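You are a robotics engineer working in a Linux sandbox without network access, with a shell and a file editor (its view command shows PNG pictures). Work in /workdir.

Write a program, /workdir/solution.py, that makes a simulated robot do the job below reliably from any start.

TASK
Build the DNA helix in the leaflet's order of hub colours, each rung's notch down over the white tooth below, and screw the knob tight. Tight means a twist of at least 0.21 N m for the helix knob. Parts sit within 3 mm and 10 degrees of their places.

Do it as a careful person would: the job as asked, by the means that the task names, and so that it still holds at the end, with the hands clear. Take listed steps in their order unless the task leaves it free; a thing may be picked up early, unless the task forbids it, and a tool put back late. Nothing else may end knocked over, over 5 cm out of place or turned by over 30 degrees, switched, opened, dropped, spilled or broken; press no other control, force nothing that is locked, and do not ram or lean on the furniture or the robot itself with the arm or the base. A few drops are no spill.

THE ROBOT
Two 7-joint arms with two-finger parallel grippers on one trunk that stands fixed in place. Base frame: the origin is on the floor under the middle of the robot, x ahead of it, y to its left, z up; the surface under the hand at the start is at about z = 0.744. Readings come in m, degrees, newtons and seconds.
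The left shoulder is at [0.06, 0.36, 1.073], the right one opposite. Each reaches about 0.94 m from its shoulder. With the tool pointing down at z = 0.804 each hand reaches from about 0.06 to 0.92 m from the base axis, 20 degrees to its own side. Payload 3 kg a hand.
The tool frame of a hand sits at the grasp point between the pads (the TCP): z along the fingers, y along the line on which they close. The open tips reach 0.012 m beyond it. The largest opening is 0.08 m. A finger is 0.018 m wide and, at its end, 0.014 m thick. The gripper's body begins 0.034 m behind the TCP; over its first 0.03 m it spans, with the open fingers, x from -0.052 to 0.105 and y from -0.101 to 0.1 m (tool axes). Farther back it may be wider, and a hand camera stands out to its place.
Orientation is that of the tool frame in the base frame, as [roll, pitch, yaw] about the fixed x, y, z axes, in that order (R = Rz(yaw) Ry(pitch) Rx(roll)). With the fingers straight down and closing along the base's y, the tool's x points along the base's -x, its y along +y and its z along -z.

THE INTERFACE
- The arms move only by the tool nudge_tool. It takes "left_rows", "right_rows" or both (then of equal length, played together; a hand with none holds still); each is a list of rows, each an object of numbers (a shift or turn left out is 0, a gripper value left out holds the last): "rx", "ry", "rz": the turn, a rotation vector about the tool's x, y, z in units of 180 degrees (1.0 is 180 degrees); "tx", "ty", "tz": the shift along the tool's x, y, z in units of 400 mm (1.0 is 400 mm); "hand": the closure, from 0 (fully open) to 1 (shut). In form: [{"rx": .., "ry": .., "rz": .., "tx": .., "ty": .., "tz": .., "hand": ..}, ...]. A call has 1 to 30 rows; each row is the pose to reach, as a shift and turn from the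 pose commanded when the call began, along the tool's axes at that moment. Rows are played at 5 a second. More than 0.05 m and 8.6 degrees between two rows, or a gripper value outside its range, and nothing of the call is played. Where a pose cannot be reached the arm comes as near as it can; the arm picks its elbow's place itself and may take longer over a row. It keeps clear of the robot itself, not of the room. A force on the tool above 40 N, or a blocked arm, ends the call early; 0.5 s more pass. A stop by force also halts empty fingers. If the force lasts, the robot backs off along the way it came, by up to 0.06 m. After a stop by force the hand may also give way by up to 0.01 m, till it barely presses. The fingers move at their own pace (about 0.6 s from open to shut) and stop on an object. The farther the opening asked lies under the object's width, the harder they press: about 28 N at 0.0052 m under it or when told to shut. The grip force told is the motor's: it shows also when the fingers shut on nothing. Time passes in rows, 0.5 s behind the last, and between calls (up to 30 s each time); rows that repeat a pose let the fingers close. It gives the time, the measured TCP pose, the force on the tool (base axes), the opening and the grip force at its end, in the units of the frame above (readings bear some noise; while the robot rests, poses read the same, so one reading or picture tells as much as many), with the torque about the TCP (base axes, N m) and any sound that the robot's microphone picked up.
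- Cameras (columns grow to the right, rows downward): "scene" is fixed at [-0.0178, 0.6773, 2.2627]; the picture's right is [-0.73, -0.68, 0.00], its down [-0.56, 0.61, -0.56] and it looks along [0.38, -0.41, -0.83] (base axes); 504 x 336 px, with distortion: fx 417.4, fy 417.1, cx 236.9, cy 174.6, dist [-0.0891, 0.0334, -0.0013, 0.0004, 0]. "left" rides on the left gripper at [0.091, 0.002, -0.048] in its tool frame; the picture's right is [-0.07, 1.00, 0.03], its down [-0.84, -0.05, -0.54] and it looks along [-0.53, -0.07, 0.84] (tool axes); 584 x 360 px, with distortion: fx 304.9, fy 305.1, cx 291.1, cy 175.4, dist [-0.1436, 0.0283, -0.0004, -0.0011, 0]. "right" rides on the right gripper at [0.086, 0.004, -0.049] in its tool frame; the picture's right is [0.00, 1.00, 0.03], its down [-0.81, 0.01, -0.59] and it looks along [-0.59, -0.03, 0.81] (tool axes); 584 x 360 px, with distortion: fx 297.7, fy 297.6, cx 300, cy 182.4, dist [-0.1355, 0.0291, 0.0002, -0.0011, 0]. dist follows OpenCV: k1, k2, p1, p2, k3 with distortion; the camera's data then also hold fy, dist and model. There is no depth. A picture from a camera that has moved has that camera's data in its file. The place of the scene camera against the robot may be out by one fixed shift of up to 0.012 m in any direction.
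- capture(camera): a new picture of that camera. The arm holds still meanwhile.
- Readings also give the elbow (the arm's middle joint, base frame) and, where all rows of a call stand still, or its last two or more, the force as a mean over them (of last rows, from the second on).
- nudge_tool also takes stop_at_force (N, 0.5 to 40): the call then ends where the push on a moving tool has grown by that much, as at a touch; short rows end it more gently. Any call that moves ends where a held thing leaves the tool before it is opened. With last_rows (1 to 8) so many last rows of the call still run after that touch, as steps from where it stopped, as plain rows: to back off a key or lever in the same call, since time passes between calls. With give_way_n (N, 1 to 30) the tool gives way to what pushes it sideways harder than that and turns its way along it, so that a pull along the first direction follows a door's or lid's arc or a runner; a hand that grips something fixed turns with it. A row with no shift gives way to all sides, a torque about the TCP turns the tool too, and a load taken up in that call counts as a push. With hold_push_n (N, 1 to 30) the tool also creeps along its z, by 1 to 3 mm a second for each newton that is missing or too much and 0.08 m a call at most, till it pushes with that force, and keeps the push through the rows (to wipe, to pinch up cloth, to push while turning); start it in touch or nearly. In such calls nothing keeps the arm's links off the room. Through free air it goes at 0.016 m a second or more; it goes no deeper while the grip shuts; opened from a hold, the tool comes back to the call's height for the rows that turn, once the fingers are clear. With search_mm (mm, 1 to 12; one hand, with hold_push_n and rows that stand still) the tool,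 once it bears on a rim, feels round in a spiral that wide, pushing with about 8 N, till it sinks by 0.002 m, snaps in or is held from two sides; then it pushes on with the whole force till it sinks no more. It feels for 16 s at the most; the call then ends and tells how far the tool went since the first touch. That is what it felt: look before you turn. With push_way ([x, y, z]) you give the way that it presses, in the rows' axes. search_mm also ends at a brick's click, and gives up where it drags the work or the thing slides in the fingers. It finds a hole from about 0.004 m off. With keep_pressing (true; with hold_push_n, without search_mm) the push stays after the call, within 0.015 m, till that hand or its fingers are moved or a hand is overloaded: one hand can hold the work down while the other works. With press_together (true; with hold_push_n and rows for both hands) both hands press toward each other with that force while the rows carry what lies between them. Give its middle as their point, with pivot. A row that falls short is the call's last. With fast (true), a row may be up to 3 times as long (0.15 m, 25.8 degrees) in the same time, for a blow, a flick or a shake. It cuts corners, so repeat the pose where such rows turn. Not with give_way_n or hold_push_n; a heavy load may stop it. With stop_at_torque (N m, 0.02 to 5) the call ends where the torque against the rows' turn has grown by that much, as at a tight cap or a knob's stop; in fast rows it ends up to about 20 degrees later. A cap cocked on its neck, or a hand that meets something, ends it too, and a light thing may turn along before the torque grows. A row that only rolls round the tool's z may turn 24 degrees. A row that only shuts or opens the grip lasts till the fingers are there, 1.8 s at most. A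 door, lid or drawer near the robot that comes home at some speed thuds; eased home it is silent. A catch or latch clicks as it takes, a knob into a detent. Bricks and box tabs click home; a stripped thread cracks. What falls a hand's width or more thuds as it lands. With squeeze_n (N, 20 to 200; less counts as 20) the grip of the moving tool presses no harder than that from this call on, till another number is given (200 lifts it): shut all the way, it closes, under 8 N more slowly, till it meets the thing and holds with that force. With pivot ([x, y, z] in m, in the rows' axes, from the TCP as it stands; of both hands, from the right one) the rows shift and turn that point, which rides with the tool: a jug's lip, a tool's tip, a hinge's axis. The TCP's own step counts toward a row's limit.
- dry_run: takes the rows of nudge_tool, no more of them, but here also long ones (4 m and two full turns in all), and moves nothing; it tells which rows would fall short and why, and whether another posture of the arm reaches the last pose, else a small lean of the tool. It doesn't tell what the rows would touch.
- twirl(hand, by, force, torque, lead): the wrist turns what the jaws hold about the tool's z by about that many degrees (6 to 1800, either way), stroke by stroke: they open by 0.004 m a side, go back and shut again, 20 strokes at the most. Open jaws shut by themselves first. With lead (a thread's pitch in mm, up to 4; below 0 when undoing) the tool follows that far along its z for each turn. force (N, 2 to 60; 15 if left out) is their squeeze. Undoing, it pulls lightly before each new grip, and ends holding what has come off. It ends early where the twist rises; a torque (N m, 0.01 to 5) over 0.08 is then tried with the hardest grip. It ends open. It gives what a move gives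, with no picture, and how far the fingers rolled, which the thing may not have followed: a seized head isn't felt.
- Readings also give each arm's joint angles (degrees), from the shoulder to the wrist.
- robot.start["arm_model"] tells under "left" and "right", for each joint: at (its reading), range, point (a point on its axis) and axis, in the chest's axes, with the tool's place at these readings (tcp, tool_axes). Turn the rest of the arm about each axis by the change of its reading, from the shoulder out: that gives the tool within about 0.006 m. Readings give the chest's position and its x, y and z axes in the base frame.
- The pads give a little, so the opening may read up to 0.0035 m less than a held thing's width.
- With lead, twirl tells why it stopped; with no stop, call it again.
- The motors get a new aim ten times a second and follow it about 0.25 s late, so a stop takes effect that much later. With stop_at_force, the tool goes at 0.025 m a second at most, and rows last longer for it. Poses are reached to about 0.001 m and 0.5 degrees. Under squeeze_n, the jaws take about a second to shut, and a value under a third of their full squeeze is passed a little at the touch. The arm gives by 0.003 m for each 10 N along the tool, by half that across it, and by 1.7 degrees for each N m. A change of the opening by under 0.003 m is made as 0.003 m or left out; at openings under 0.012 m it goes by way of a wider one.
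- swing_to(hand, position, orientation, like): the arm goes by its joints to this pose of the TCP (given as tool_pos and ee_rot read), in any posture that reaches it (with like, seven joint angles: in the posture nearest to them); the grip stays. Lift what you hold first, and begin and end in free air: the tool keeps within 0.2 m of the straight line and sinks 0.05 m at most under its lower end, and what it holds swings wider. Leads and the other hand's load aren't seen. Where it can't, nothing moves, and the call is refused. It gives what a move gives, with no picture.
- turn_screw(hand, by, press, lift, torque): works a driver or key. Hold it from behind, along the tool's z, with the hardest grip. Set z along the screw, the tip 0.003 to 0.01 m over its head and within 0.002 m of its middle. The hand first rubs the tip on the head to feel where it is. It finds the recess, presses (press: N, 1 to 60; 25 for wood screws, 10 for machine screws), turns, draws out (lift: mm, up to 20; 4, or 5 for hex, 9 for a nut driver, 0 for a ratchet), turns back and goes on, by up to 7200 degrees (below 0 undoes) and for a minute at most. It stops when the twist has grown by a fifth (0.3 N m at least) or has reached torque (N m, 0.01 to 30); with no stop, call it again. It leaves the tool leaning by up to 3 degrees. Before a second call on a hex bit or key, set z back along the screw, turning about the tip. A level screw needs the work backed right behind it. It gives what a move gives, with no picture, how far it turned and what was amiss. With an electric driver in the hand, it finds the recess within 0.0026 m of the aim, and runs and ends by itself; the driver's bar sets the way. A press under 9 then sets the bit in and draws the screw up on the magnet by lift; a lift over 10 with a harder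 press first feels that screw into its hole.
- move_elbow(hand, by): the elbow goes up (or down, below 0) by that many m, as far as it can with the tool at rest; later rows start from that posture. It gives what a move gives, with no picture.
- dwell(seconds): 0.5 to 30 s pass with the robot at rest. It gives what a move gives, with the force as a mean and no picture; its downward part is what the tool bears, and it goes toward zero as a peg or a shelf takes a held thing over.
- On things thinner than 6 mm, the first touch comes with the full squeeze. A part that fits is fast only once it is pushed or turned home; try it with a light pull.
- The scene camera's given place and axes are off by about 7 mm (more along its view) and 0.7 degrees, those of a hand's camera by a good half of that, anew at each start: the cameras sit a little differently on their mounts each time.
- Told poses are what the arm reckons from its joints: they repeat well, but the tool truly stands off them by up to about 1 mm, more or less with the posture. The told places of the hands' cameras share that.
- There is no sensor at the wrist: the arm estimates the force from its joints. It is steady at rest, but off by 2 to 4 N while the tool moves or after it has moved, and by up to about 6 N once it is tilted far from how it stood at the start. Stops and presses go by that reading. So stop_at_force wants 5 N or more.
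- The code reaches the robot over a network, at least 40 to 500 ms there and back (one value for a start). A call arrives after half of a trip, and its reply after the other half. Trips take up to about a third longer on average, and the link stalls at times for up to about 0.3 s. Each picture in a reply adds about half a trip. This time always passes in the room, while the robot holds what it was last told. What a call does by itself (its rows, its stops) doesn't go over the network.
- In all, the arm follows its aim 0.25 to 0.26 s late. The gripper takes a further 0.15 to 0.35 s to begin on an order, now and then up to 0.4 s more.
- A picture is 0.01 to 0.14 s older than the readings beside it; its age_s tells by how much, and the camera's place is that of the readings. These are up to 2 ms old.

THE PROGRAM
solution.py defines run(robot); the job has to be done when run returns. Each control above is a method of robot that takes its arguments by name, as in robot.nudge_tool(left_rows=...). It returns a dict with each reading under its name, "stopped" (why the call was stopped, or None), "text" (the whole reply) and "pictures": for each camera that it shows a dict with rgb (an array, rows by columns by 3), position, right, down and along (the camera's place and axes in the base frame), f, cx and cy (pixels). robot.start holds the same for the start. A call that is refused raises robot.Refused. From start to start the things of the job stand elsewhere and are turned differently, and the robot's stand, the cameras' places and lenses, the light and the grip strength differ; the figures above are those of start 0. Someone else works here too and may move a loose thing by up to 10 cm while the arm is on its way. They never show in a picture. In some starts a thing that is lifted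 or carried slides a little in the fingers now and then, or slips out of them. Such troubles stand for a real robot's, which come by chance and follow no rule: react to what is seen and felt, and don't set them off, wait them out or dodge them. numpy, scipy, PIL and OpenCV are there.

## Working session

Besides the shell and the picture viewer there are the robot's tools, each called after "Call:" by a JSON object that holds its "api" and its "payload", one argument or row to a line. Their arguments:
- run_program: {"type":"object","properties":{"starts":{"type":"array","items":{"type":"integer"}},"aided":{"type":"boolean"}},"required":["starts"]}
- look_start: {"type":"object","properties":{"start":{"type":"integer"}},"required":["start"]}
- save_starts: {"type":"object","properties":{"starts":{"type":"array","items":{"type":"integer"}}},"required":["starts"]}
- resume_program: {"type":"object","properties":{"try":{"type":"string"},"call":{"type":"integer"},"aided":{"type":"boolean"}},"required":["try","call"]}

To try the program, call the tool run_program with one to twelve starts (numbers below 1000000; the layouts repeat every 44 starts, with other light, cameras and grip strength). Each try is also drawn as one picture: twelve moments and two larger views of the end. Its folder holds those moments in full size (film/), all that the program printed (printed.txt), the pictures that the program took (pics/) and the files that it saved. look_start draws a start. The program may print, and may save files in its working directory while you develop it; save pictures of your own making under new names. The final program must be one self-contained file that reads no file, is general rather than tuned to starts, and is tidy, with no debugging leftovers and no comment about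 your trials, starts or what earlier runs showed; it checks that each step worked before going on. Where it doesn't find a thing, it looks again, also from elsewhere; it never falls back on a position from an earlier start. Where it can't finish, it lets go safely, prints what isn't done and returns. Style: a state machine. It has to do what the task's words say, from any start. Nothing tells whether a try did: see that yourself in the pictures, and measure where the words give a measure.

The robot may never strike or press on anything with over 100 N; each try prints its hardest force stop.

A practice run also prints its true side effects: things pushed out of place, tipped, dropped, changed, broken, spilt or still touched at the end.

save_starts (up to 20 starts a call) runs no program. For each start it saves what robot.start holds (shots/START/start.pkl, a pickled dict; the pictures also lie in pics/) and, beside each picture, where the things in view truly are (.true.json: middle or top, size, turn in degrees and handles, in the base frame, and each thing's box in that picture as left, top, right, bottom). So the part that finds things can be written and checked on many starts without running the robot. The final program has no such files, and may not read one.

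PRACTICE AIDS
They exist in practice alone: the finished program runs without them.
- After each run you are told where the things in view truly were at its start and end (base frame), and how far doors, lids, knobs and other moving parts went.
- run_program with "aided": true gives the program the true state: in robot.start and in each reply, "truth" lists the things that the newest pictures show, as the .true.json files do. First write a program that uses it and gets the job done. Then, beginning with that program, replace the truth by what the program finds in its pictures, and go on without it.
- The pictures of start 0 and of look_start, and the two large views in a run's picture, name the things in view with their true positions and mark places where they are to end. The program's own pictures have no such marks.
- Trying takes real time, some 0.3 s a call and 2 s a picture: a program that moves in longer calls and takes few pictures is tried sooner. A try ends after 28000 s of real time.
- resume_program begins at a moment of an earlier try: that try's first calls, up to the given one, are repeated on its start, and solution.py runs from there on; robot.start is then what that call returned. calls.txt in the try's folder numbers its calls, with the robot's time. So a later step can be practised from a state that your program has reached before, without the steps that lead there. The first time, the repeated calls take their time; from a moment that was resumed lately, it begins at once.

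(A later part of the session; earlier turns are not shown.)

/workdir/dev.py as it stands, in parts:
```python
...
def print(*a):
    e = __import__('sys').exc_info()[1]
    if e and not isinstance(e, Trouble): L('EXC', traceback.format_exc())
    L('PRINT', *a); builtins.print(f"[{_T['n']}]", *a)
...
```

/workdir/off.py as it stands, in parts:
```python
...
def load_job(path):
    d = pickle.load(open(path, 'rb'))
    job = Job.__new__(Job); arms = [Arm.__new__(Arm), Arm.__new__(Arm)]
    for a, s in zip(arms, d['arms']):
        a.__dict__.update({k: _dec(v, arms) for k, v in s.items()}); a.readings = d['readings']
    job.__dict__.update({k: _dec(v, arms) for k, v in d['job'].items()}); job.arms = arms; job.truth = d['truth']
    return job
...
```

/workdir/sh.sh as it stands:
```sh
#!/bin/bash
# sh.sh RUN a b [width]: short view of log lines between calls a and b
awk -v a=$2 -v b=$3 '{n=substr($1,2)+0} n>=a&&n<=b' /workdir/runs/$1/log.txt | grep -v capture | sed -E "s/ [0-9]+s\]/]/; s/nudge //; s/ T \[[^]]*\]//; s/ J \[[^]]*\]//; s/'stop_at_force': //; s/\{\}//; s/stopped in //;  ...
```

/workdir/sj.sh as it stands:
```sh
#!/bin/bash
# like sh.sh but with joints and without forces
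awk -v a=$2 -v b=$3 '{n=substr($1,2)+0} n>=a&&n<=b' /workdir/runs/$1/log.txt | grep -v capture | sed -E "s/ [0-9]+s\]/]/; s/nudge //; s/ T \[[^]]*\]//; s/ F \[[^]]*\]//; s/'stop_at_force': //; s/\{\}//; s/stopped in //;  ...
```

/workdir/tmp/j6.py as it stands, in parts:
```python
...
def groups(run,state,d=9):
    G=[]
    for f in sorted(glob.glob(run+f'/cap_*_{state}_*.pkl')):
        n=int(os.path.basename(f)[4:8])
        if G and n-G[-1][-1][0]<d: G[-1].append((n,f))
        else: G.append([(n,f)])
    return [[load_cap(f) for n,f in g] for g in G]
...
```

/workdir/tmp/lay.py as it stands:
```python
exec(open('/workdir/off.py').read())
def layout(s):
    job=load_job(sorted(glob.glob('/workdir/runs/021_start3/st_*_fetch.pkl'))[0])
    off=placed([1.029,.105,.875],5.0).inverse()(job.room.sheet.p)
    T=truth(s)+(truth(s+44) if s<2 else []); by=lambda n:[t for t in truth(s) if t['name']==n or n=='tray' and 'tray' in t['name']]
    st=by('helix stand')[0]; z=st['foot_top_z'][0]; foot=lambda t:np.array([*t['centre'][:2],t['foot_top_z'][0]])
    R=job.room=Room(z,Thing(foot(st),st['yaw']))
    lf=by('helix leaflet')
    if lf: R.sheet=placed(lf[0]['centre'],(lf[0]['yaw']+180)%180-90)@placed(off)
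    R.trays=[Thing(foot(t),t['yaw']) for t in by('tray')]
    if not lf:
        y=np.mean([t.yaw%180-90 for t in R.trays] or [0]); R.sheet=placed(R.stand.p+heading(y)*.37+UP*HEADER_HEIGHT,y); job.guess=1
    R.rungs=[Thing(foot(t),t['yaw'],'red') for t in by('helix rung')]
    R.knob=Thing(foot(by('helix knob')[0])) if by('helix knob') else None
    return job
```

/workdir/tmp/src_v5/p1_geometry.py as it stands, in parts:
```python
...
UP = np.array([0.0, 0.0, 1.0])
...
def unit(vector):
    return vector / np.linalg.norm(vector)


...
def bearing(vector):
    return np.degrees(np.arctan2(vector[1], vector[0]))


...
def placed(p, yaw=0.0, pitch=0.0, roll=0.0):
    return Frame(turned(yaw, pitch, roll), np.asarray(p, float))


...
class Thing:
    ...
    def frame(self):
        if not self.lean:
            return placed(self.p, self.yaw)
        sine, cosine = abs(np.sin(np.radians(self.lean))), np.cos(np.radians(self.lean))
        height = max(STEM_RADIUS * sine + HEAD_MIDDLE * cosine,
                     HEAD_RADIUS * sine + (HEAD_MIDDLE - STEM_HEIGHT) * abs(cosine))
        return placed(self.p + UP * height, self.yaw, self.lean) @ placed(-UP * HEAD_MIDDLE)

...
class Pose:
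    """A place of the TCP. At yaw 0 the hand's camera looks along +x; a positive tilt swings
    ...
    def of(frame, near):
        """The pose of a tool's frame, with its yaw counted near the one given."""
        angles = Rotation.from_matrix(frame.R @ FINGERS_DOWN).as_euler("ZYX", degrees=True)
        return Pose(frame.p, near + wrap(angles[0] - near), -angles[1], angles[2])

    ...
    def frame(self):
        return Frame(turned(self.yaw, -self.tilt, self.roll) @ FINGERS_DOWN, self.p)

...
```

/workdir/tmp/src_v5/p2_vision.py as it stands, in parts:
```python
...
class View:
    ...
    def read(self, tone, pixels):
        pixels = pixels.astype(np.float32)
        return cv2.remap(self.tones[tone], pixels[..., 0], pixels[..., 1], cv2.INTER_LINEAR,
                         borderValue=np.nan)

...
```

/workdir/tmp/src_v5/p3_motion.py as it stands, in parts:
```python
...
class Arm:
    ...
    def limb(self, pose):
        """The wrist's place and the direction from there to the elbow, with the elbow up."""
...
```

Call:
{"api": "run_program", "payload": {
  "starts": [51,55,63,81,112,8,10,12,14,15,17,18],
  "aided": true
}}

```text
start 51: the program ran to its end; ended at 323 s after 259 calls; force stops 0; side effects: none; picture: runs/030_start51/film.png
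truly, at the start (base frame, m): helix stand middle [0.694, 0.013, 0.837], turned 101.0 degrees; helix rung middle [0.675, 0.372, 0.755], turned 88.0 degrees; helix rung middle [0.624, 0.208, 0.755], turned 105.0 degrees; helix rung middle [0.74, -0.175, 0.755], turned -85.0 degrees; helix rung middle [0.673, -0.317, 0.755], turned 94.0 degrees; helix rung middle [0.806, -0.168, 0.755], turned 90.0 degrees; helix rung middle [0.777, 0.223, 0.755], turned -84.0 degrees; helix rung middle [0.777, -0.304, 0.755], turned 74.0 degrees; helix rung middle [0.691, 0.217, 0.755], turned -91.0 degrees; helix rung middle [0.678, -0.156, 0.755], turned 106.0 degrees; helix rung middle [0.616, 0.356, 0.755], turned -85.0 degrees; helix knob middle [0.901, -0.293, 0.752], turned -49.0 degrees; left rung tray middle [0.686, 0.28, 0.75], turned -81.0 degrees; right rung tray middle [0.751, -0.244, 0.75], turned -87.0 degrees
truly, at the end (base frame, m): helix stand middle [0.694, 0.013, 0.837], turned 101.0 degrees; helix rung middle [0.675, 0.372, 0.755], turned 88.0 degrees; helix rung middle [0.624, 0.208, 0.755], turned 105.0 degrees; helix rung middle [0.74, -0.175, 0.755], turned -85.0 degrees; helix rung middle [0.673, -0.317, 0.755], turned 94.0 degrees; helix rung middle [0.806, -0.168, 0.755], turned 90.0 degrees; helix rung middle [0.777, 0.223, 0.755], turned -84.0 degrees; helix rung middle [0.777, -0.304, 0.755], turned 74.0 degrees; helix rung middle [0.691, 0.217, 0.755], turned -91.0 degrees; helix rung middle [0.512, -0.023, 0.751], turned 12.0 degrees; helix rung middle [0.616, 0.356, 0.755], turned -85.0 degrees; helix knob middle [0.901, -0.293, 0.752], turned -49.0 degrees; right rung tray middle [0.751, -0.244, 0.75], turned -87.0 degrees
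[87] The leaflet's order: red, blue, green, yellow, yellow, red, green, blue, red, yellow
[132] FETCH: list.remove(x): x not in list
[149] RECOVER: the right arm does not get to [ 0.38  -0.45   1.071]
[160] RECOVER: the right arm does not get to [ 0.38  -0.45   1.071]
[171] RECOVER: the right arm does not get to [ 0.38  -0.45   1.071]
[182] RECOVER: the right arm does not get to [ 0.38  -0.45   1.071]
[193] RECOVER: the right arm does not get to [ 0.38  -0.45   1.071]
[204] RECOVER: the right arm does not get to [ 0.38  -0.45   1.071]
[215] RECOVER: the right arm does not get to [ 0.38  -0.45   1.071]
[226] RECOVER: the right arm does not get to [ 0.38  -0.45   1.071]
[237] RECOVER: the right arm does not get to [ 0.38  -0.45   1.071]
[248] RECOVER: the right arm does not get to [ 0.38  -0.45   1.071]
[259] The hands are not clear: the right arm does not get to [ 0.38  -0.45   1.071]
[259] Not done: 10 rungs are still to be set, and the knob is not tight.
calls 259 clock 322.8

start 55: the program ran to its end; ended at 476 s after 337 calls; force stops 0; side effects: none; picture: runs/030_start55/film.png
truly, at the start (base frame, m): helix stand middle [0.577, -0.096, 0.833], turned -84.0 degrees; helix rung middle [0.778, 0.103, 0.751], turned 102.0 degrees; helix rung middle [0.679, -0.273, 0.751], turned -96.0 degrees; helix rung middle [0.618, -0.257, 0.751], turned -87.0 degrees; helix rung middle [0.684, 0.246, 0.751], turned 113.0 degrees; helix rung middle [0.534, -0.305, 0.751], turned 92.0 degrees; helix rung middle [0.657, -0.407, 0.751], turned -140.0 degrees; helix rung middle [0.611, 0.219, 0.751], turned -59.0 degrees; helix rung middle [0.635, 0.088, 0.751], turned 79.0 degrees; helix rung middle [0.569, -0.44, 0.751], turned 125.0 degrees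; helix rung middle [0.711, 0.115, 0.751], turned -85.0 degrees; helix knob middle [0.679, -0.456, 0.752], turned 157.0 degrees; right rung tray middle [0.62, -0.345, 0.745], turned -82.0 degrees; left rung tray middle [0.689, 0.174, 0.745], turned -80.0 degrees
truly, at the end (base frame, m): helix stand middle [0.577, -0.096, 0.833], turned -84.0 degrees; helix rung middle [0.778, 0.103, 0.751], turned 102.0 degrees; helix rung middle [0.679, -0.273, 0.751], turned -96.0 degrees; helix rung middle [0.618, -0.257, 0.751], turned -87.0 degrees; helix rung middle [0.684, 0.246, 0.751], turned 113.0 degrees; helix rung middle [0.534, -0.305, 0.751], turned 92.0 degrees; helix rung middle [0.657, -0.407, 0.751], turned -140.0 degrees; helix rung middle [0.611, 0.219, 0.751], turned -59.0 degrees; helix rung middle [0.635, 0.088, 0.751], turned 79.0 degrees; helix rung middle [0.439, -0.14, 0.747], turned -52.0 degrees; helix rung middle [0.711, 0.115, 0.751], turned -85.0 degrees; helix knob middle [0.679, -0.456, 0.752], turned 157.0 degrees; left rung tray middle [0.689, 0.174, 0.745], turned -80.0 degrees; right rung tray middle [0.62, -0.345, 0.745], turned -82.0 degrees
[88] The leaflet's order: red, blue, green, yellow, yellow, red, green, blue, red, yellow
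[135] FETCH: list.remove(x): x not in list
[177] FETCH: list.remove(x): x not in list
[213] FETCH: list.remove(x): x not in list
[254] FETCH: list.remove(x): x not in list
[271] RECOVER: the left arm does not get to [0.38  0.45  1.068]
[282] RECOVER: the left arm does not get to [0.38  0.45  1.068]
[293] RECOVER: the left arm does not get to [0.38  0.45  1.068]
[304] RECOVER: the left arm does not get to [0.38  0.45  1.068]
[315] RECOVER: the left arm does not get to [0.38  0.45  1.068]
[326] RECOVER: the left arm does not get to [0.38  0.45  1.068]
[337] The hands are not clear: the left arm does not get to [0.38  0.45  1.068]
[337] Not done: 10 rungs are still to be set, and the knob is not tight.
calls 337 clock 475.8

start 63: the program ran to its end; ended at 724 s after 429 calls; force stops 0; side effects: none; picture: runs/030_start63/film.png
truly, at the start (base frame, m): helix stand middle [0.69, 0.085, 0.827], turned -87.0 degrees; helix rung middle [0.707, 0.423, 0.745], turned -90.0 degrees; helix rung middle [0.648, 0.399, 0.745], turned 102.0 degrees; helix rung middle [0.704, 0.276, 0.745], turned 80.0 degrees; helix rung middle [0.641, 0.266, 0.745], turned -93.0 degrees; helix rung middle [0.767, -0.254, 0.745], turned 107.0 degrees; helix rung middle [0.785, 0.273, 0.745], turned 112.0 degrees; helix rung middle [0.689, -0.149, 0.745], turned -72.0 degrees; helix rung middle [0.832, -0.099, 0.745], turned 111.0 degrees; helix rung middle [0.772, -0.098, 0.745], turned 103.0 degrees; helix rung middle [0.821, -0.218, 0.745], turned -68.0 degrees; helix knob middle [0.902, -0.242, 0.746], turned 131.0 degrees; left rung tray middle [0.705, 0.337, 0.739], turned -86.0 degrees; right rung tray middle [0.791, -0.171, 0.739], turned -71.0 degrees
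truly, at the end (base frame, m): helix stand middle [0.69, 0.085, 0.827], turned -87.0 degrees; helix rung middle [0.503, -0.133, 0.741], turned -48.0 degrees; helix rung middle [0.648, 0.399, 0.745], turned 102.0 degrees; helix rung middle [0.704, 0.276, 0.745], turned 80.0 degrees; helix rung middle [0.641, 0.266, 0.745], turned -93.0 degrees; helix rung middle [0.767, -0.254, 0.745], turned 107.0 degrees; helix rung middle [0.785, 0.273, 0.745], turned 112.0 degrees; helix rung middle [0.689, -0.149, 0.745], turned -72.0 degrees; helix rung middle [0.832, -0.099, 0.745], turned 111.0 degrees; helix rung middle [0.772, -0.098, 0.745], turned 103.0 degrees; helix rung middle [0.821, -0.218, 0.745], turned -68.0 degrees; helix knob middle [0.902, -0.242, 0.746], turned 131.0 degrees
[88] The leaflet's order: red, blue, green, yellow, yellow, red, green, blue, red, yellow
[138] FETCH: list.remove(x): x not in list
[175] FETCH: list.remove(x): x not in list
[214] FETCH: list.remove(x): x not in list
[256] FETCH: list.remove(x): x not in list
[292] FETCH: list.remove(x): x not in list
[344] FETCH: list.remove(x): x not in list
[380] FETCH: list.remove(x): x not in list
[420] FETCH: list.remove(x): x not in list
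[429] Not done: 10 rungs are still to be set, and the knob is not tight.
calls 429 clock 723.6

start 81: the program ran to its end; ended at 399 s after 290 calls; force stops 0; side effects: none; picture: runs/030_start81/film.png
truly, at the start (base frame, m): helix stand middle [0.563, 0.004, 0.836], turned 88.0 degrees; helix rung middle [0.616, -0.334, 0.754], turned -118.0 degrees; helix rung middle [0.645, 0.148, 0.754], turned 77.0 degrees; helix rung middle [0.68, 0.316, 0.754], turned 102.0 degrees; helix rung middle [0.536, -0.364, 0.754], turned 91.0 degrees; helix rung middle [0.605, -0.205, 0.754], turned 99.0 degrees; helix rung middle [0.715, 0.149, 0.754], turned 81.0 degrees; helix rung middle [0.534, -0.213, 0.754], turned 87.0 degrees; helix rung middle [0.589, 0.324, 0.754], turned -99.0 degrees; helix rung middle [0.683, -0.208, 0.754], turned -110.0 degrees; helix rung middle [0.581, 0.185, 0.754], turned -76.0 degrees; helix knob middle [0.693, -0.354, 0.755], turned 97.0 degrees; right rung tray middle [0.617, -0.298, 0.749], turned -90.0 degrees; left rung tray middle [0.653, 0.227, 0.749], turned -102.0 degrees
truly, at the end (base frame, m): helix stand middle [0.563, 0.004, 0.836], turned 88.0 degrees; helix rung middle [0.616, -0.334, 0.754], turned -118.0 degrees; helix rung middle [0.645, 0.148, 0.754], turned 77.0 degrees; helix rung middle [0.68, 0.316, 0.754], turned 102.0 degrees; helix rung middle [0.536, -0.364, 0.754], turned 91.0 degrees; helix rung middle [0.605, -0.205, 0.754], turned 99.0 degrees; helix rung middle [0.403, -0.041, 0.75], turned -180.0 degrees; helix rung middle [0.534, -0.213, 0.754], turned 87.0 degrees; helix rung middle [0.589, 0.324, 0.754], turned -99.0 degrees; helix rung middle [0.683, -0.208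, 0.754], turned -110.0 degrees; helix rung middle [0.581, 0.185, 0.754], turned -76.0 degrees; helix knob middle [0.693, -0.354, 0.755], turned 97.0 degrees; left rung tray middle [0.653, 0.227, 0.749], turned -102.0 degrees; right rung tray middle [0.617, -0.298, 0.749], turned -90.0 degrees
[87] The leaflet's order: red, blue, green, yellow, yellow, red, green, blue, red, yellow
[137] FETCH: list.remove(x): x not in list
[178] FETCH: list.remove(x): x not in list
[219] FETCH: list.remove(x): x not in list
[234] RECOVER: the left arm does not get to [0.38 0.45 1.07]
[242] RECOVER: the left arm does not get to [0.38 0.45 1.07]
[250] RECOVER: the left arm does not get to [0.38 0.45 1.07]
[258] RECOVER: the left arm does not get to [0.38 0.45 1.07]
[266] RECOVER: the left arm does not get to [0.38 0.45 1.07]
[274] RECOVER: the left arm does not get to [0.38 0.45 1.07]
[282] RECOVER: the left arm does not get to [0.38 0.45 1.07]
[290] The hands are not clear: the left arm does not get to [0.38 0.45 1.07]
[290] Not done: 10 rungs are still to be set, and the knob is not tight.
calls 290 clock 398.6

start 112: the program ran to its end; ended at 590 s after 395 calls; force stops 0; side effects: none; picture: runs/030_start112/film.png
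truly, at the start (base frame, m): helix stand middle [0.689, -0.273, 0.835], turned -48.0 degrees; helix rung middle [0.786, -0.068, 0.753], turned -85.0 degrees; helix rung middle [0.599, -0.434, 0.753], turned -92.0 degrees; helix rung middle [0.677, -0.447, 0.753], turned -91.0 degrees; helix rung middle [0.642, -0.577, 0.753], turned -99.0 degrees; helix rung middle [0.72, -0.054, 0.753], turned -103.0 degrees; helix rung middle [0.849, -0.085, 0.753], turned -94.0 degrees; helix rung middle [0.57, -0.578, 0.753], turned 74.0 degrees; helix rung middle [0.897, 0.091, 0.753], turned 156.0 degrees; helix rung middle [0.772, 0.072, 0.753], turned 74.0 degrees; helix rung middle [0.745, -0.485, 0.753], turned -103.0 degrees; helix knob middle [0.796, -0.584, 0.75], turned 114.0 degrees; left rung tray middle [0.804, -0.01, 0.748], turned -111.0 degrees; right rung tray middle [0.664, -0.521, 0.748], turned -100.0 degrees
truly, at the end (base frame, m): helix stand middle [0.689, -0.273, 0.835], turned -48.0 degrees; helix rung middle [0.793, 0.027, 0.753], turned -86.0 degrees; helix rung middle [0.599, -0.434, 0.753], turned -92.0 degrees; helix rung middle [0.677, -0.447, 0.753], turned -91.0 degrees; helix rung middle [0.642, -0.577, 0.753], turned -99.0 degrees; helix rung middle [0.72, -0.054, 0.753], turned -103.0 degrees; helix rung middle [0.849, -0.085, 0.753], turned -94.0 degrees; helix rung middle [0.57, -0.578, 0.753], turned 74.0 degrees; helix rung middle [0.897, 0.091, 0.753], turned 156.0 degrees; helix rung middle [0.529, -0.11, 0.749], turned -45.0 degrees; helix rung middle [0.745, -0.485, 0.753], turned -103.0 degrees; helix knob middle [0.796, -0.584, 0.75], turned 114.0 degrees; right rung tray middle [0.664, -0.521, 0.748], turned -100.0 degrees
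[84] The leaflet's order: red, blue, green, yellow, yellow, red, green, blue, red, yellow
[132] FETCH: list.remove(x): x not in list
[173] FETCH: list.remove(x): x not in list
[177] RECOVER: the left hand lost its load
[209] FETCH: the red rung did not come into the hand
[241] FETCH: list.remove(x): x not in list
[292] FETCH: list.remove(x): x not in list
[329] FETCH: list.remove(x): x not in list
[368] FETCH: list.remove(x): x not in list
[395] Not done: 10 rungs are still to be set, and the knob is not tight.
calls 395 clock 590.2

start 8: the program ran to its end; ended at 620 s after 407 calls; force stops 0; side effects: none; picture: runs/030_start8/film.png
truly, at the start (base frame, m): helix stand middle [0.655, -0.095, 0.833], turned 154.0 degrees; helix rung middle [0.571, -0.421, 0.751], turned -92.0 degrees; helix rung middle [0.65, 0.11, 0.751], turned -106.0 degrees; helix rung middle [0.718, 0.088, 0.751], turned 85.0 degrees; helix rung middle [0.583, 0.258, 0.751], turned -96.0 degrees; helix rung middle [0.58, 0.118, 0.751], turned -114.0 degrees; helix rung middle [0.586, -0.265, 0.751], turned -79.0 degrees; helix rung middle [0.646, -0.278, 0.751], turned 109.0 degrees; helix rung middle [0.677, -0.412, 0.751], turned -27.0 degrees; helix rung middle [0.666, 0.27, 0.751], turned 71.0 degrees; helix rung middle [0.727, -0.288, 0.751], turned 96.0 degrees; helix knob middle [0.798, -0.298, 0.748], turned 59.0 degrees; right rung tray middle [0.656, -0.344, 0.746], turned -92.0 degrees; left rung tray middle [0.651, 0.179, 0.746], turned -100.0 degrees; helix leaflet middle [0.927, -0.007, 0.87], turned -86.0 degrees
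truly, at the end (base frame, m): helix stand middle [0.655, -0.095, 0.833], turned 154.0 degrees; helix rung middle [0.571, -0.421, 0.751], turned -92.0 degrees; helix rung middle [0.65, 0.11, 0.751], turned -106.0 degrees; helix rung middle [0.718, 0.088, 0.751], turned 85.0 degrees; helix rung middle [0.583, 0.258, 0.751], turned -96.0 degrees; helix rung middle [0.58, 0.118, 0.751], turned -114.0 degrees; helix rung middle [0.586, -0.265, 0.751], turned -79.0 degrees; helix rung middle [0.646, -0.278, 0.751], turned 109.0 degrees; helix rung middle [0.677, -0.412, 0.751], turned -27.0 degrees; helix rung middle [0.462, -0.092, 0.747], turned 151.0 degrees; helix rung middle [0.727, -0.288, 0.751], turned 96.0 degrees; helix knob middle [0.798, -0.298, 0.748], turned 59.0 degrees; right rung tray middle [0.656, -0.344, 0.746], turned -92.0 degrees
[87] The leaflet's order: red, blue, green, yellow, yellow, red, green, blue, red, yellow
[136] FETCH: list.remove(x): x not in list
[178] FETCH: list.remove(x): x not in list
[215] FETCH: list.remove(x): x not in list
[257] FETCH: list.remove(x): x not in list
[297] FETCH: list.remove(x): x not in list
[339] FETCH: list.remove(x): x not in list
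[379] FETCH: list.remove(x): x not in list
[382] RECOVER: the left arm was stopped: stopped in row 7 (left hand): the held thing left the tool; the commanded pose is now the measured one
[407] Not done: 10 rungs are still to be set, and the knob is not tight.
calls 407 clock 619.9

start 10: the program ran to its end; ended at 357 s after 284 calls; force stops 0; side effects: none; picture: runs/030_start10/film.png
truly, at the start (base frame, m): helix stand middle [0.599, -0.137, 0.836], turned -86.0 degrees; helix rung middle [0.737, -0.331, 0.754], turned 90.0 degrees; helix rung middle [0.64, 0.06, 0.754], turned 62.0 degrees; helix rung middle [0.665, -0.302, 0.754], turned 107.0 degrees; helix rung middle [0.759, -0.004, 0.754], turned -103.0 degrees; helix rung middle [0.76, 0.165, 0.754], turned -154.0 degrees; helix rung middle [0.64, -0.487, 0.754], turned 79.0 degrees; helix rung middle [0.589, -0.331, 0.754], turned 98.0 degrees; helix rung middle [0.59, -0.467, 0.754], turned -107.0 degrees; helix rung middle [0.678, 0.192, 0.754], turned 72.0 degrees; helix rung middle [0.698, 0.035, 0.754], turned 57.0 degrees; helix knob middle [0.733, -0.501, 0.755], turned 57.0 degrees; left rung tray middle [0.726, 0.095, 0.749], turned -109.0 degrees; right rung tray middle [0.661, -0.395, 0.749], turned -93.0 degrees
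truly, at the end (base frame, m): helix stand middle [0.599, -0.137, 0.836], turned -86.0 degrees; helix rung middle [0.506, 0.103, 0.75], turned -80.0 degrees; helix rung middle [0.64, 0.06, 0.754], turned 62.0 degrees; helix rung middle [0.665, -0.302, 0.754], turned 107.0 degrees; helix rung middle [0.759, -0.004, 0.754], turned -103.0 degrees; helix rung middle [0.76, 0.165, 0.754], turned -154.0 degrees; helix rung middle [0.64, -0.487, 0.754], turned 79.0 degrees; helix rung middle [0.589, -0.331, 0.754], turned 98.0 degrees; helix rung middle [0.59, -0.467, 0.754], turned -107.0 degrees; helix rung middle [0.678, 0.192, 0.754], turned 72.0 degrees; helix rung middle [0.698, 0.035, 0.754], turned 57.0 degrees; helix knob middle [0.733, -0.501, 0.755], turned 57.0 degrees; right rung tray middle [0.661, -0.395, 0.749], turned -93.0 degrees
[87] The leaflet's order: red, blue, green, yellow, yellow, red, green, blue, red, yellow
[131] FETCH: list.remove(x): x not in list
[168] FETCH: list.remove(x): x not in list
[185] RECOVER: the left arm does not get to [0.38  0.45  1.071]
[196] RECOVER: the left arm does not get to [0.38  0.45  1.071]
[207] RECOVER: the left arm does not get to [0.38  0.45  1.071]
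[218] RECOVER: the left arm does not get to [0.38  0.45  1.071]
[229] RECOVER: the left arm does not get to [0.38  0.45  1.071]
[240] RECOVER: the left arm does not get to [0.38  0.45  1.071]
[251] RECOVER: the left arm does not get to [0.38  0.45  1.071]
[262] RECOVER: the left arm does not get to [0.38  0.45  1.071]
[273] RECOVER: the left arm does not get to [0.38  0.45  1.071]
[284] The hands are not clear: the left arm does not get to [0.38  0.45  1.071]
[284] Not done: 10 rungs are still to be set, and the knob is not tight.
calls 284 clock 357.2

start 12: the program ran to its end; ended at 773 s after 371 calls; force stops 0; side effects: none; picture: runs/030_start12/film.png
truly, at the start (base frame, m): helix stand middle [0.736, -0.063, 0.829], turned -90.0 degrees; helix rung middle [0.84, -0.234, 0.747], turned -51.0 degrees; helix rung middle [0.712, 0.096, 0.747], turned -96.0 degrees; helix rung middle [0.619, 0.247, 0.747], turned 78.0 degrees; helix rung middle [0.775, 0.149, 0.747], turned 81.0 degrees; helix rung middle [0.766, -0.245, 0.747], turned 103.0 degrees; helix rung middle [0.72, 0.266, 0.747], turned 133.0 degrees; helix rung middle [0.74, -0.393, 0.747], turned 64.0 degrees; helix rung middle [0.824, -0.366, 0.747], turned 102.0 degrees; helix rung middle [0.707, -0.263, 0.747], turned 113.0 degrees; helix rung middle [0.633, 0.088, 0.747], turned -92.0 degrees; helix knob middle [0.901, -0.437, 0.748], turned -47.0 degrees; right rung tray middle [0.789, -0.322, 0.742], turned -78.0 degrees; left rung tray middle [0.696, 0.18, 0.742], turned -79.0 degrees
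truly, at the end (base frame, m): helix stand middle [0.736, -0.063, 0.829], turned -90.0 degrees; helix rung middle [0.729, -0.244, 0.755], turned -61.0 degrees; helix rung middle [0.712, 0.096, 0.747], turned -96.0 degrees; helix rung middle [0.619, 0.247, 0.747], turned 78.0 degrees; helix rung middle [0.775, 0.149, 0.747], turned 81.0 degrees; helix rung middle [0.766, -0.245, 0.747], turned 103.0 degrees; helix rung middle [0.498, 0.084, 0.742], turned -83.0 degrees; helix rung middle [0.74, -0.393, 0.747], turned 64.0 degrees; helix rung middle [0.824, -0.366, 0.747], turned 102.0 degrees; helix rung middle [0.707, -0.263, 0.747], turned 115.0 degrees; helix rung middle [0.633, 0.088, 0.747], turned -92.0 degrees; helix knob middle [0.901, -0.436, 0.748], turned -47.0 degrees
[87] The leaflet's order: red, blue, green, yellow, yellow, red, green, blue, red, yellow
[136] FETCH: list.remove(x): x not in list
[139] RECOVER: the right arm was stopped: stopped in row 8 (right hand): the held thing left the tool; the commanded pose is now the measured one
[172] FETCH: list.remove(x): x not in list
[212] FETCH: list.remove(x): x not in list
[255] FETCH: list.remove(x): x not in list
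[259] RECOVER: the left hand lost its load
[297] FETCH: list.remove(x): x not in list
[331] FETCH: the red rung did not come into the hand
[361] FETCH: list.remove(x): x not in list
[371] Not done: 10 rungs are still to be set, and the knob is not tight.
calls 371 clock 772.2

start 14: the program ran to its end; ended at 675 s after 444 calls; force stops 0; side effects: none; picture: runs/030_start14/film.png
truly, at the start (base frame, m): helix stand middle [0.64, -0.014, 0.833], turned -106.0 degrees; helix rung middle [0.687, 0.297, 0.751], turned 141.0 degrees; helix rung middle [0.686, 0.191, 0.751], turned 109.0 degrees; helix rung middle [0.589, 0.301, 0.751], turned -87.0 degrees; helix rung middle [0.681, -0.366, 0.751], turned 93.0 degrees; helix rung middle [0.723, -0.169, 0.751], turned -62.0 degrees; helix rung middle [0.778, 0.188, 0.751], turned -89.0 degrees; helix rung middle [0.621, 0.173, 0.751], turned -68.0 degrees; helix rung middle [0.679, -0.193, 0.751], turned 118.0 degrees; helix rung middle [0.748, -0.34, 0.751], turned -74.0 degrees; helix rung middle [0.601, -0.233, 0.751], turned 103.0 degrees; helix knob middle [0.786, -0.301, 0.752], turned -131.0 degrees; left rung tray middle [0.682, 0.256, 0.746], turned -77.0 degrees; right rung tray middle [0.707, -0.274, 0.746], turned -69.0 degrees; helix leaflet middle [0.952, -0.009, 0.871], turned -92.0 degrees
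truly, at the end (base frame, m): helix stand middle [0.581, 0.003, 0.833], turned -107.0 degrees; helix rung middle [0.687, 0.297, 0.751], turned 141.0 degrees; helix rung middle [0.686, 0.191, 0.751], turned 109.0 degrees; helix rung middle [0.589, 0.301, 0.751], turned -87.0 degrees; helix rung middle [0.681, -0.366, 0.751], turned 93.0 degrees; helix rung middle [0.723, -0.169, 0.751], turned -62.0 degrees; helix rung middle [0.778, 0.188, 0.751], turned -89.0 degrees; helix rung middle [0.621, 0.173, 0.751], turned -68.0 degrees; helix rung middle [0.679, -0.193, 0.751], turned 118.0 degrees; helix rung middle [0.467, 0.122, 0.747], turned -130.0 degrees; helix rung middle [0.601, -0.233, 0.751], turned 103.0 degrees; helix knob middle [0.786, -0.301, 0.752], turned -131.0 degrees
[87] The leaflet's order: red, blue, green, yellow, yellow, red, green, blue, red, yellow
[122] MEASURE_STAND: the stand is not where it was
[181] FETCH: list.remove(x): x not in list
[224] FETCH: list.remove(x): x not in list
[269] FETCH: list.remove(x): x not in list
[308] FETCH: list.remove(x): x not in list
[350] FETCH: list.remove(x): x not in list
[392] FETCH: list.remove(x): x not in list
[435] FETCH: list.remove(x): x not in list
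[444] Not done: 10 rungs are still to be set, and the knob is not tight.
calls 444 clock 675.1

start 15: the program ran to its end; ended at 433 s after 281 calls; force stops 0; side effects: helix rung8 is still touched; picture: runs/030_start15/film.png
truly, at the start (base frame, m): helix stand middle [0.649, 0.073, 0.845], turned -98.0 degrees; helix rung middle [0.626, 0.288, 0.763], turned 63.0 degrees; helix rung middle [0.702, 0.406, 0.763], turned -94.0 degrees; helix rung middle [0.628, 0.412, 0.763], turned -98.0 degrees; helix rung middle [0.752, 0.246, 0.763], turned -123.0 degrees; helix rung middle [0.579, -0.122, 0.763], turned -99.0 degrees; helix rung middle [0.646, -0.269, 0.763], turned -116.0 degrees; helix rung middle [0.734, -0.101, 0.763], turned -105.0 degrees; helix rung middle [0.643, -0.101, 0.763], turned -87.0 degrees; helix rung middle [0.59, -0.259, 0.763], turned -108.0 degrees; helix rung middle [0.681, 0.249, 0.763], turned 83.0 degrees; helix knob middle [0.705, -0.262, 0.764], turned 59.0 degrees; right rung tray middle [0.652, -0.187, 0.758], turned -96.0 degrees; left rung tray middle [0.697, 0.331, 0.758], turned -100.0 degrees; helix leaflet middle [0.922, 0.11, 0.882], turned -95.0 degrees
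truly, at the end (base frame, m): helix stand middle [0.649, 0.073, 0.845], turned -98.0 degrees; helix rung middle [0.45, -0.091, 0.759], turned -49.0 degrees; helix rung middle [0.702, 0.406, 0.763], turned -94.0 degrees; helix rung middle [0.628, 0.412, 0.763], turned -98.0 degrees; helix rung middle [0.752, 0.246, 0.763], turned -123.0 degrees; helix rung middle [0.579, -0.122, 0.763], turned -99.0 degrees; helix rung middle [0.467, 0.07, 0.759], turned -133.0 degrees; helix rung middle [0.734, -0.101, 0.763], turned -105.0 degrees; helix rung middle [0.643, -0.101, 0.763], turned -87.0 degrees; helix rung middle [0.435, 0.191, 0.799], turned -125.0 degrees; helix rung middle [0.681, 0.249, 0.763], turned 83.0 degrees; helix knob middle [0.705, -0.262, 0.764], turned 59.0 degrees; left rung tray middle [0.697, 0.331, 0.758], turned -100.0 degrees; right rung tray middle [0.652, -0.187, 0.758], turned -96.0 degrees
[86] The leaflet's order: red, blue, green, yellow, yellow, red, green, blue, red, yellow
[135] FETCH: list.remove(x): x not in list
[176] FETCH: list.remove(x): x not in list
[218] FETCH: list.remove(x): x not in list
[267] FETCH: list.remove(x): x not in list
[269] RECOVER: there is no free place on the table
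[271] RECOVER: there is no free place on the table
[273] RECOVER: there is no free place on the table
[275] RECOVER: there is no free place on the table
[277] RECOVER: there is no free place on the table
[279] RECOVER: there is no free place on the table
[281] The hands are not clear: there is no free place on the table
[281] Not done: 10 rungs are still to be set, and the knob is not tight.
calls 281 clock 433.4

start 17: the program ran to its end; ended at 482 s after 309 calls; force stops 0; side effects: none; picture: runs/030_start17/film.png
truly, at the start (base frame, m): helix stand middle [0.686, -0.141, 0.836], turned -120.0 degrees; helix rung middle [0.771, -0.356, 0.754], turned 104.0 degrees; helix rung middle [0.618, -0.478, 0.754], turned -59.0 degrees; helix rung middle [0.637, 0.049, 0.754], turned -114.0 degrees; helix rung middle [0.699, -0.329, 0.754], turned -97.0 degrees; helix rung middle [0.639, -0.311, 0.754], turned 98.0 degrees; helix rung middle [0.771, -0.017, 0.754], turned -108.0 degrees; helix rung middle [0.724, -0.449, 0.754], turned -18.0 degrees; helix rung middle [0.717, 0.023, 0.754], turned 64.0 degrees; helix rung middle [0.793, 0.132, 0.754], turned 51.0 degrees; helix rung middle [0.708, 0.185, 0.754], turned -134.0 degrees; helix knob middle [0.817, -0.493, 0.751], turned -159.0 degrees; right rung tray middle [0.689, -0.41, 0.748], turned -101.0 degrees; left rung tray middle [0.747, 0.092, 0.748], turned -114.0 degrees
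truly, at the end (base frame, m): helix stand middle [0.686, -0.141, 0.836], turned -120.0 degrees; helix rung middle [0.521, -0.231, 0.75], turned 145.0 degrees; helix rung middle [0.618, -0.478, 0.754], turned -59.0 degrees; helix rung middle [0.637, 0.049, 0.754], turned -114.0 degrees; helix rung middle [0.699, -0.329, 0.754], turned -97.0 degrees; helix rung middle [0.639, -0.311, 0.754], turned 98.0 degrees; helix rung middle [0.529, -0.112, 0.75], turned -152.0 degrees; helix rung middle [0.724, -0.449, 0.754], turned -18.0 degrees; helix rung middle [0.717, 0.023, 0.754], turned 64.0 degrees; helix rung middle [0.793, 0.132, 0.754], turned 51.0 degrees; helix rung middle [0.708, 0.185, 0.754], turned -134.0 degrees; helix knob middle [0.817, -0.493, 0.751], turned -159.0 degrees; right rung tray middle [0.689, -0.41, 0.748], turned -101.0 degrees
[87] The leaflet's order: red, blue, green, yellow, yellow, red, green, blue, red, yellow
[136] FETCH: list.remove(x): x not in list
[173] FETCH: list.remove(x): x not in list
[213] FETCH: list.remove(x): x not in list
[232] RECOVER: the right arm does not get to [ 0.38  -0.45   1.071]
[243] RECOVER: the right arm does not get to [ 0.38  -0.45   1.071]
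[254] RECOVER: the right arm does not get to [ 0.38  -0.45   1.071]
[265] RECOVER: the right arm does not get to [ 0.38  -0.45   1.071]
[276] RECOVER: the right arm does not get to [ 0.38  -0.45   1.071]
[287] RECOVER: the right arm does not get to [ 0.38  -0.45   1.071]
[298] RECOVER: the right arm does not get to [ 0.38  -0.45   1.071]
[309] The hands are not clear: the right arm does not get to [ 0.38  -0.45   1.071]
[309] Not done: 10 rungs are still to be set, and the knob is not tight.
calls 309 clock 482.0

start 18: the program ran to its end; ended at 588 s after 395 calls; force stops 0; side effects: none; picture: runs/030_start18/film.png
truly, at the start (base frame, m): helix stand middle [0.666, -0.02, 0.834], turned 96.0 degrees; helix rung middle [0.665, 0.169, 0.752], turned -109.0 degrees; helix rung middle [0.606, -0.177, 0.752], turned -115.0 degrees; helix rung middle [0.741, -0.233, 0.752], turned 90.0 degrees; helix rung middle [0.744, 0.17, 0.752], turned -80.0 degrees; helix rung middle [0.686, 0.311, 0.752], turned 81.0 degrees; helix rung middle [0.812, 0.161, 0.752], turned -103.0 degrees; helix rung middle [0.559, -0.32, 0.752], turned 71.0 degrees; helix rung middle [0.765, 0.337, 0.752], turned 86.0 degrees; helix rung middle [0.667, -0.201, 0.752], turned -105.0 degrees; helix rung middle [0.628, -0.344, 0.752], turned 59.0 degrees; helix knob middle [0.717, -0.392, 0.753], turned 118.0 degrees; left rung tray middle [0.754, 0.245, 0.747], turned -98.0 degrees; right rung tray middle [0.661, -0.268, 0.747], turned -107.0 degrees
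truly, at the end (base frame, m): helix stand middle [0.666, -0.02, 0.834], turned 96.0 degrees; helix rung middle [0.665, 0.169, 0.752], turned -109.0 degrees; helix rung middle [0.606, -0.177, 0.752], turned -115.0 degrees; helix rung middle [0.741, -0.233, 0.752], turned 90.0 degrees; helix rung middle [0.744, 0.17, 0.752], turned -80.0 degrees; helix rung middle [0.686, 0.311, 0.752], turned 81.0 degrees; helix rung middle [0.812, 0.161, 0.752], turned -103.0 degrees; helix rung middle [0.559, -0.32, 0.752], turned 71.0 degrees; helix rung middle [0.765, 0.337, 0.752], turned 86.0 degrees; helix rung middle [0.48, -0.126, 0.748], turned 130.0 degrees; helix rung middle [0.628, -0.344, 0.752], turned 59.0 degrees; helix knob middle [0.717, -0.392, 0.753], turned 118.0 degrees; crayons middle [0.368, -0.736, 0.748], turned -69.0 degrees
[87] The leaflet's order: red, blue, green, yellow, yellow, red, green, blue, red, yellow
[133] FETCH: list.remove(x): x not in list
[173] FETCH: list.remove(x): x not in list
[211] FETCH: list.remove(x): x not in list
[251] FETCH: list.remove(x): x not in list
[288] FETCH: list.remove(x): x not in list
[292] RECOVER: the left hand lost its load
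[328] FETCH: list.remove(x): x not in list
[368] FETCH: list.remove(x): x not in list
[395] Not done: 10 rungs are still to be set, and the knob is not tight.
calls 395 clock 588.3
```

```bash
cd /workdir; ./sj.sh 030_start51 130 152; ./sj.sh 030_start55 256 272;  ./sj.sh 030_start81 222 235
```

```text
[130] r 10 {8.0} [0.6871,-0.1906,0.7614] [-179.8,27.0,-73.4] op 0.0264 J [-8,49,20,98,18,41,-115] 
[132] EXC Traceback (most recent call last):
[132] PRINT FETCH: list.remove(x): x not in list
[132] STATE recover level 0
[133] l 2 {8.0} [0.3789,0.4505,1.07] [-179.9,0.0,179.9] op 0.0797 J [-28,-40,11,155,8,65,-23] 
[134] r 10 {8.0} [0.6873,-0.1903,0.8016] [-179.9,27.0,-73.5] op 0.0114 J [-8,44,21,100,18,44,-113] 
[135] r 14 [0.4759,-0.0305,0.8072] [-179.9,26.8,-168.3] op 0.0114 J [28,36,27,126,85,-31,-55] 
[136] r 4 [0.4761,-0.0309,0.7719] [180.0,26.8,-168.2] op 0.0114 J [34,40,21,127,74,-30,-43] 
[137] r 12 {6.0} [0.4756,-0.0308,0.7578] [-179.9,26.9,-168.2] op 0.0114 J [43,40,10,129,66,-25,-30] 
[140] r 6 [0.4759,-0.0302,0.8074] [-179.9,26.9,-168.2] op 0.0264 J [55,32,0,126,93,-18,-54] 
[141] r 14 [0.4247,-0.2519,0.9471] [-179.9,12.8,-174.2] op 0.0264 J [-43,5,66,134,165,-32,-152] 
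[142] r 2 [0.4249,-0.2519,0.9472] [-179.9,12.8,-174.2] op 0.0264 J [-43,5,66,134,165,-32,-152] 
[143] move_ r 0 {'hand': 'right','by': 0.3} [0.4249,-0.2519,0.9472] [-179.9,12.8,-174.2] op 0.0264 J [-43,5,66,134,165,-32,-152] 
[144] r 7 [0.4251,-0.2527,0.9472] [-179.9,12.8,-174.2] op 0.0264 J [-44,5,66,134,165,-32,-152] 
[145] r 2 [0.4251,-0.2527,0.9472] [-179.9,12.8,-174.2] op 0.0264 J [-44,5,66,134,165,-32,-152] 
[146] move_ r 0 {'hand': 'right','by': 0.3} [0.4251,-0.2527,0.9472] [-179.9,12.8,-174.2] op 0.0264 J [-44,5,66,134,165,-32,-152] 
[147] r 7 [0.4248,-0.2539,0.9481] [-179.9,12.8,-174.2] op 0.0264 J [-46,5,68,134,165,-33,-152] 
[148] r 2 [0.4248,-0.2539,0.9481] [-179.9,12.8,-174.2] op 0.0264 J [-46,5,68,134,165,-33,-152] 
[149] move_ r 0 {'hand': 'right','by': 0.3} [0.4248,-0.2539,0.9481] [-179.9,12.8,-174.2] op 0.0264 J [-46,5,68,134,165,-33,-152] 
[149] PRINT RECOVER: the right arm does not get to [ 0.38 -0.45 1.071]
[149] STATE recover level 0
[150] l 2 {8.0} [0.379,0.4505,1.07] [-179.9,0.0,179.9] op 0.0797 J [-28,-40,11,155,8,65,-23] 
[151] r 2 {8.0} [0.4248,-0.2539,0.9481] [-179.9,12.8,-174.2] op 0.0264 J [-46,5,68,134,165,-33,-152] 
[152] r 7 [0.4243,-0.2556,0.9482] [-179.9,12.8,-174.2] op 0.0264 J [-48,5,70,134,165,-32,-152] 
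[256] r 2 {8.0} [0.3801,-0.4499,1.0672] [180.0,0.0,-179.7] op 0.08 J [-12,-39,-4,156,-3,64,-14] 
[257] l 8 [0.4167,-0.1113,0.8043] [179.9,27.2,127.2] op 0.0113 J [48,37,16,110,116,-13,-114] 
[258] l 4 [0.417,-0.1109,0.7694] [180.0,27.2,127.3] op 0.0113 J [57,41,5,108,124,-8,-119] 
[259] l 12 {6.0} [0.4171,-0.1114,0.7537] [179.9,27.2,127.2] op 0.0113 J [60,43,1,107,125,-5,-118] 
[262] l 6 [0.4176,-0.1108,0.8043] [179.9,27.2,127.2] op 0.0265 J [48,38,15,109,119,-13,-117] 
[263] l 17 [0.3967,0.1995,0.9488] [180.0,12.5,156.3] op 0.0265 J [-55,7,86,136,165,-32,-162] 
[264] l 2 [0.3965,0.1992,0.9489] [179.9,12.5,156.3] op 0.0265 J [-55,7,86,136,165,-32,-162] 
[265] move_ l 0 {'hand': 'left','by': 0.3} [0.3965,0.1992,0.9489] [180.0,12.5,156.3] op 0.0265 J [-55,7,86,136,165,-32,-162] 
[266] l 8 [0.3953,0.2091,0.9507] [-180.0,12.5,157.3] op 0.0265 J [-65,7,95,136,165,-32,-162] 
[267] l 2 [0.3954,0.209,0.9508] [179.9,12.5,157.3] op 0.0265 J [-65,7,95,136,165,-32,-162] 
[268] move_ l 0 {'hand': 'left','by': 0.3} [0.3954,0.209,0.9508] [-180.0,12.5,157.3] op 0.0265 J [-65,7,95,136,165,-32,-162] 
[269] l 8 [0.3942,0.2174,0.9523] [-180.0,12.5,157.8] op 0.0265 J [-72,8,101,137,164,-33,-161] 
[270] l 2 [0.3942,0.2174,0.9523] [179.9,12.5,157.8] op 0.0265 J [-72,8,101,137,164,-33,-161] 
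[271] move_ l 0 {'hand': 'left','by': 0.3} [0.3941,0.2174,0.9523] [-180.0,12.5,157.8] op 0.0265 J [-72,8,101,137,164,-33,-161] 
[271] PRINT RECOVER: the left arm does not get to [0.38 0.45 1.068]
[271] STATE recover level 0
[272] l 2 {8.0} [0.3941,0.2174,0.9523] [-180.0,12.5,157.8] op 0.0265 J [-72,8,101,137,164,-33,-161] 
[222] l 14 [0.3673,-0.0395,0.8063] [-180.0,26.8,-179.2] op 0.011 J [91,42,-29,109,165,-24,-96] 
[223] move_ l 0 {'hand': 'left','by': 0.3} [0.3674,-0.0393,0.8065] [180.0,26.8,-179.3] op 0.011 J [86,40,-22,110,152,-25,-84] 
[224] l 4 [0.3673,-0.0391,0.7717] [180.0,26.8,-179.3] op 0.011 J [85,44,-19,110,146,-22,-76] 
[225] l 12 {6.0} [0.3676,-0.0394,0.7586] [-179.9,27.4,-179.3] op 0.011 J [86,46,-19,110,142,-21,-71] 
[228] l 6 [0.3675,-0.039,0.8066] [-179.9,26.9,-179.3] op 0.0262 J [82,39,-15,112,141,-26,-74] 
[229] l 17 [0.3556,-0.0022,0.901] [-179.6,20.2,-179.5] op 0.0262 J [82,23,-22,117,163,-33,-105] 
[230] l 2 [0.3559,-0.002,0.901] [-179.5,20.2,-179.4] op 0.0262 J [81,23,-22,117,163,-32,-105] 
[231] l 14 [0.3613,0.1037,0.9388] [-179.2,15.8,-179.6] op 0.0262 J [70,7,-21,131,163,-32,-117] 
[232] l 2 [0.3613,0.1034,0.9387] [-179.2,15.8,-179.6] op 0.0262 J [70,7,-21,131,163,-33,-117] 
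[233] l 11 [0.3618,0.1264,0.9455] [-179.2,15.3,-179.6] op 0.0262 J [68,4,-22,134,163,-33,-119] 
[234] l 2 [0.3621,0.1273,0.9456] [-179.3,15.3,-179.6] op 0.0262 J [68,4,-22,134,163,-33,-119] 
[234] PRINT RECOVER: the left arm does not get to [0.38 0.45 1.07]
[234] STATE recover level 0
[235] l 2 {8.0} [0.3621,0.1273,0.9456] [-179.3,15.3,-179.6] op 0.0262 J [68,4,-22,134,163,-33,-119] 
```

```bash
cd /workdir && cat tmp/f2.py; cat > tmp/j1.py <<'EOF'
import re,glob,sys
exec(open('/workdir/off.py').read())
rows=[]
for d in sorted(glob.glob('/workdir/runs/025*')+glob.glob('/workdir/runs/030*')):
    job=load_job(sorted(glob.glob(d+'/st_*'))[0]); st=''; last=None
    for l in open(d+'/log.txt'):
        m=re.search(r'STATE (\w+)',l)
        if m: st=m[1]
        m=re.match(r'\[(\d+) \d+s\] +nudge (\w) \d+ \{.*?\} (\[.*?\]) (\[.*?\]) .* J (\[.*?\])',l)
        if not m: continue
        arm=job.arms[m[2]=='r']; p,r,J=map(eval,m.groups()[2:])
        if J==last: continue
        last=J
        pose=Pose.of(placed(p,*r[::-1]),0)
        wrist,back=arm.limb(pose); out=unit((wrist-arm.shoulder)*(1,1,0))
        plane=np.array([-UP,out]); z=pose.frame.R[:,2]
        bend=bearing(plane@z)-bearing(plane@-back); side=np.degrees(np.arcsin(np.cross(UP,out)@z))
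        rows.append((d[-11:],int(m[1]),st,bend,side,*J))
import pickle; pickle.dump(rows,open('/workdir/tmp/jrows.pkl','wb'))
A=np.array([r[3:] for r in rows]); S=np.array([r[2] for r in rows])
ok=(abs(A[:,4])<12)&(abs(A[:,1])<8)&(abs(A[:,6])<40)
for lo in range(-90,30,10):
    k=ok&(A[:,0]>=lo)&(A[:,0]<lo+10)
    if k.sum(): print(lo,k.sum(),'J6+bend',np.percentile((A[k,7]+A[k,0]),[5,50,95]).round(1))
for s in sorted(set(S)):
    k=S==s; print(s,k.sum(),'bend pct',np.percentile(A[k,0],[50,75,90,97,100]).round(),'J6<5',(A[k,7]<5).mean().round(2))
EOF
python tmp/j1.py
```

```text
exec(open('/workdir/tmp/lay.py').read())
for s in range(int(sys.argv[1]),44,2):
    try: job=layout(s)
    except IndexError: print(s,'nostand'); continue
    R=job.room; out=[]; t0=time.time()
    costs=[]
    pl=job.placings(job.place_of(0)); pk=job.placings(job.place_of(10))
    for level in range(11):
        g=job.place_of(level); p=job.placings(g)
        out.append('%s%.1f'%(p[0][0].side[0],min(job.placing_cost(*p[0],w) for w in g.turnings())) if p else 'NONE')
        if level<10: R.stack.append(g)
    R.stack.pop()
    for th in R.rungs+[R.knob]*bool(R.knob):
        q=pl if th.colour else pk; plan=job.plan_fetch(th,q,R) if q else None; costs.append('NONE' if plan is None else '%.0f'%plan.cost)
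    print(s,'guess'*hasattr(job,'guess'),max(out,key=lambda o:o[1:]),out[-1],'|',*costs)
-90 343 J6+bend [-12.5 -12.1 -11.6]
-80 586 J6+bend [-12.4 -11.9 -11.3]
-70 266 J6+bend [-12.5 -11.9 -11.3]
-60 254 J6+bend [-12.4 -11.8 -11.1]
-50 220 J6+bend [-12.5 -11.9 -11.1]
-40 200 J6+bend [-12.4 -11.6 -10.8]
-30 178 J6+bend [-12.3 -11.5  -9.8]
-20 62 J6+bend [-12.4 -11.8 -10.1]
-10 109 J6+bend [-12.5 -12.  -11.1]
0 44 J6+bend [-12.6 -12.  -11.7]
10 41 J6+bend [-12.6 -12.2 -11.8]
20 46 J6+bend [-12.6 -12.1 -11.7]
align 542 bend pct [-36. -29. -23.  -2.  23.] J6<5 0.04
calibrate 589 bend pct [-45. -33. -23. -10.  -5.] J6<5 0.07
check_knob 215 bend pct [-29. -24. -22. -21. -20.] J6<5 0.0
check_rung 256 bend pct [-58. -46. -29. -18.   1.] J6<5 0.02
fetch 2638 bend pct [-49. -23.   2.  16.  23.] J6<5 0.2
give_up 76 bend pct [-41.  -9.  -1.   4.  20.] J6<5 0.49
measure_stand 249 bend pct [-53. -42. -30. -23. -18.] J6<5 0.0
read 70 bend pct [-56. -51. -49. -46. -44.] J6<5 0.0
recover 772 bend pct [-37.  -5.   1.   6.  21.] J6<5 0.51
run_down 33 bend pct [-73. -69. -67. -66. -64.] J6<5 0.0
survey 895 bend pct [-94. -86. -85. -84. -75.] J6<5 0.0
thread 934 bend pct [-31. -23. -16.  -8.  23.] J6<5 0.07
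tighten 490 bend pct [-69. -67. -66. -65. -20.] J6<5 0.0
```

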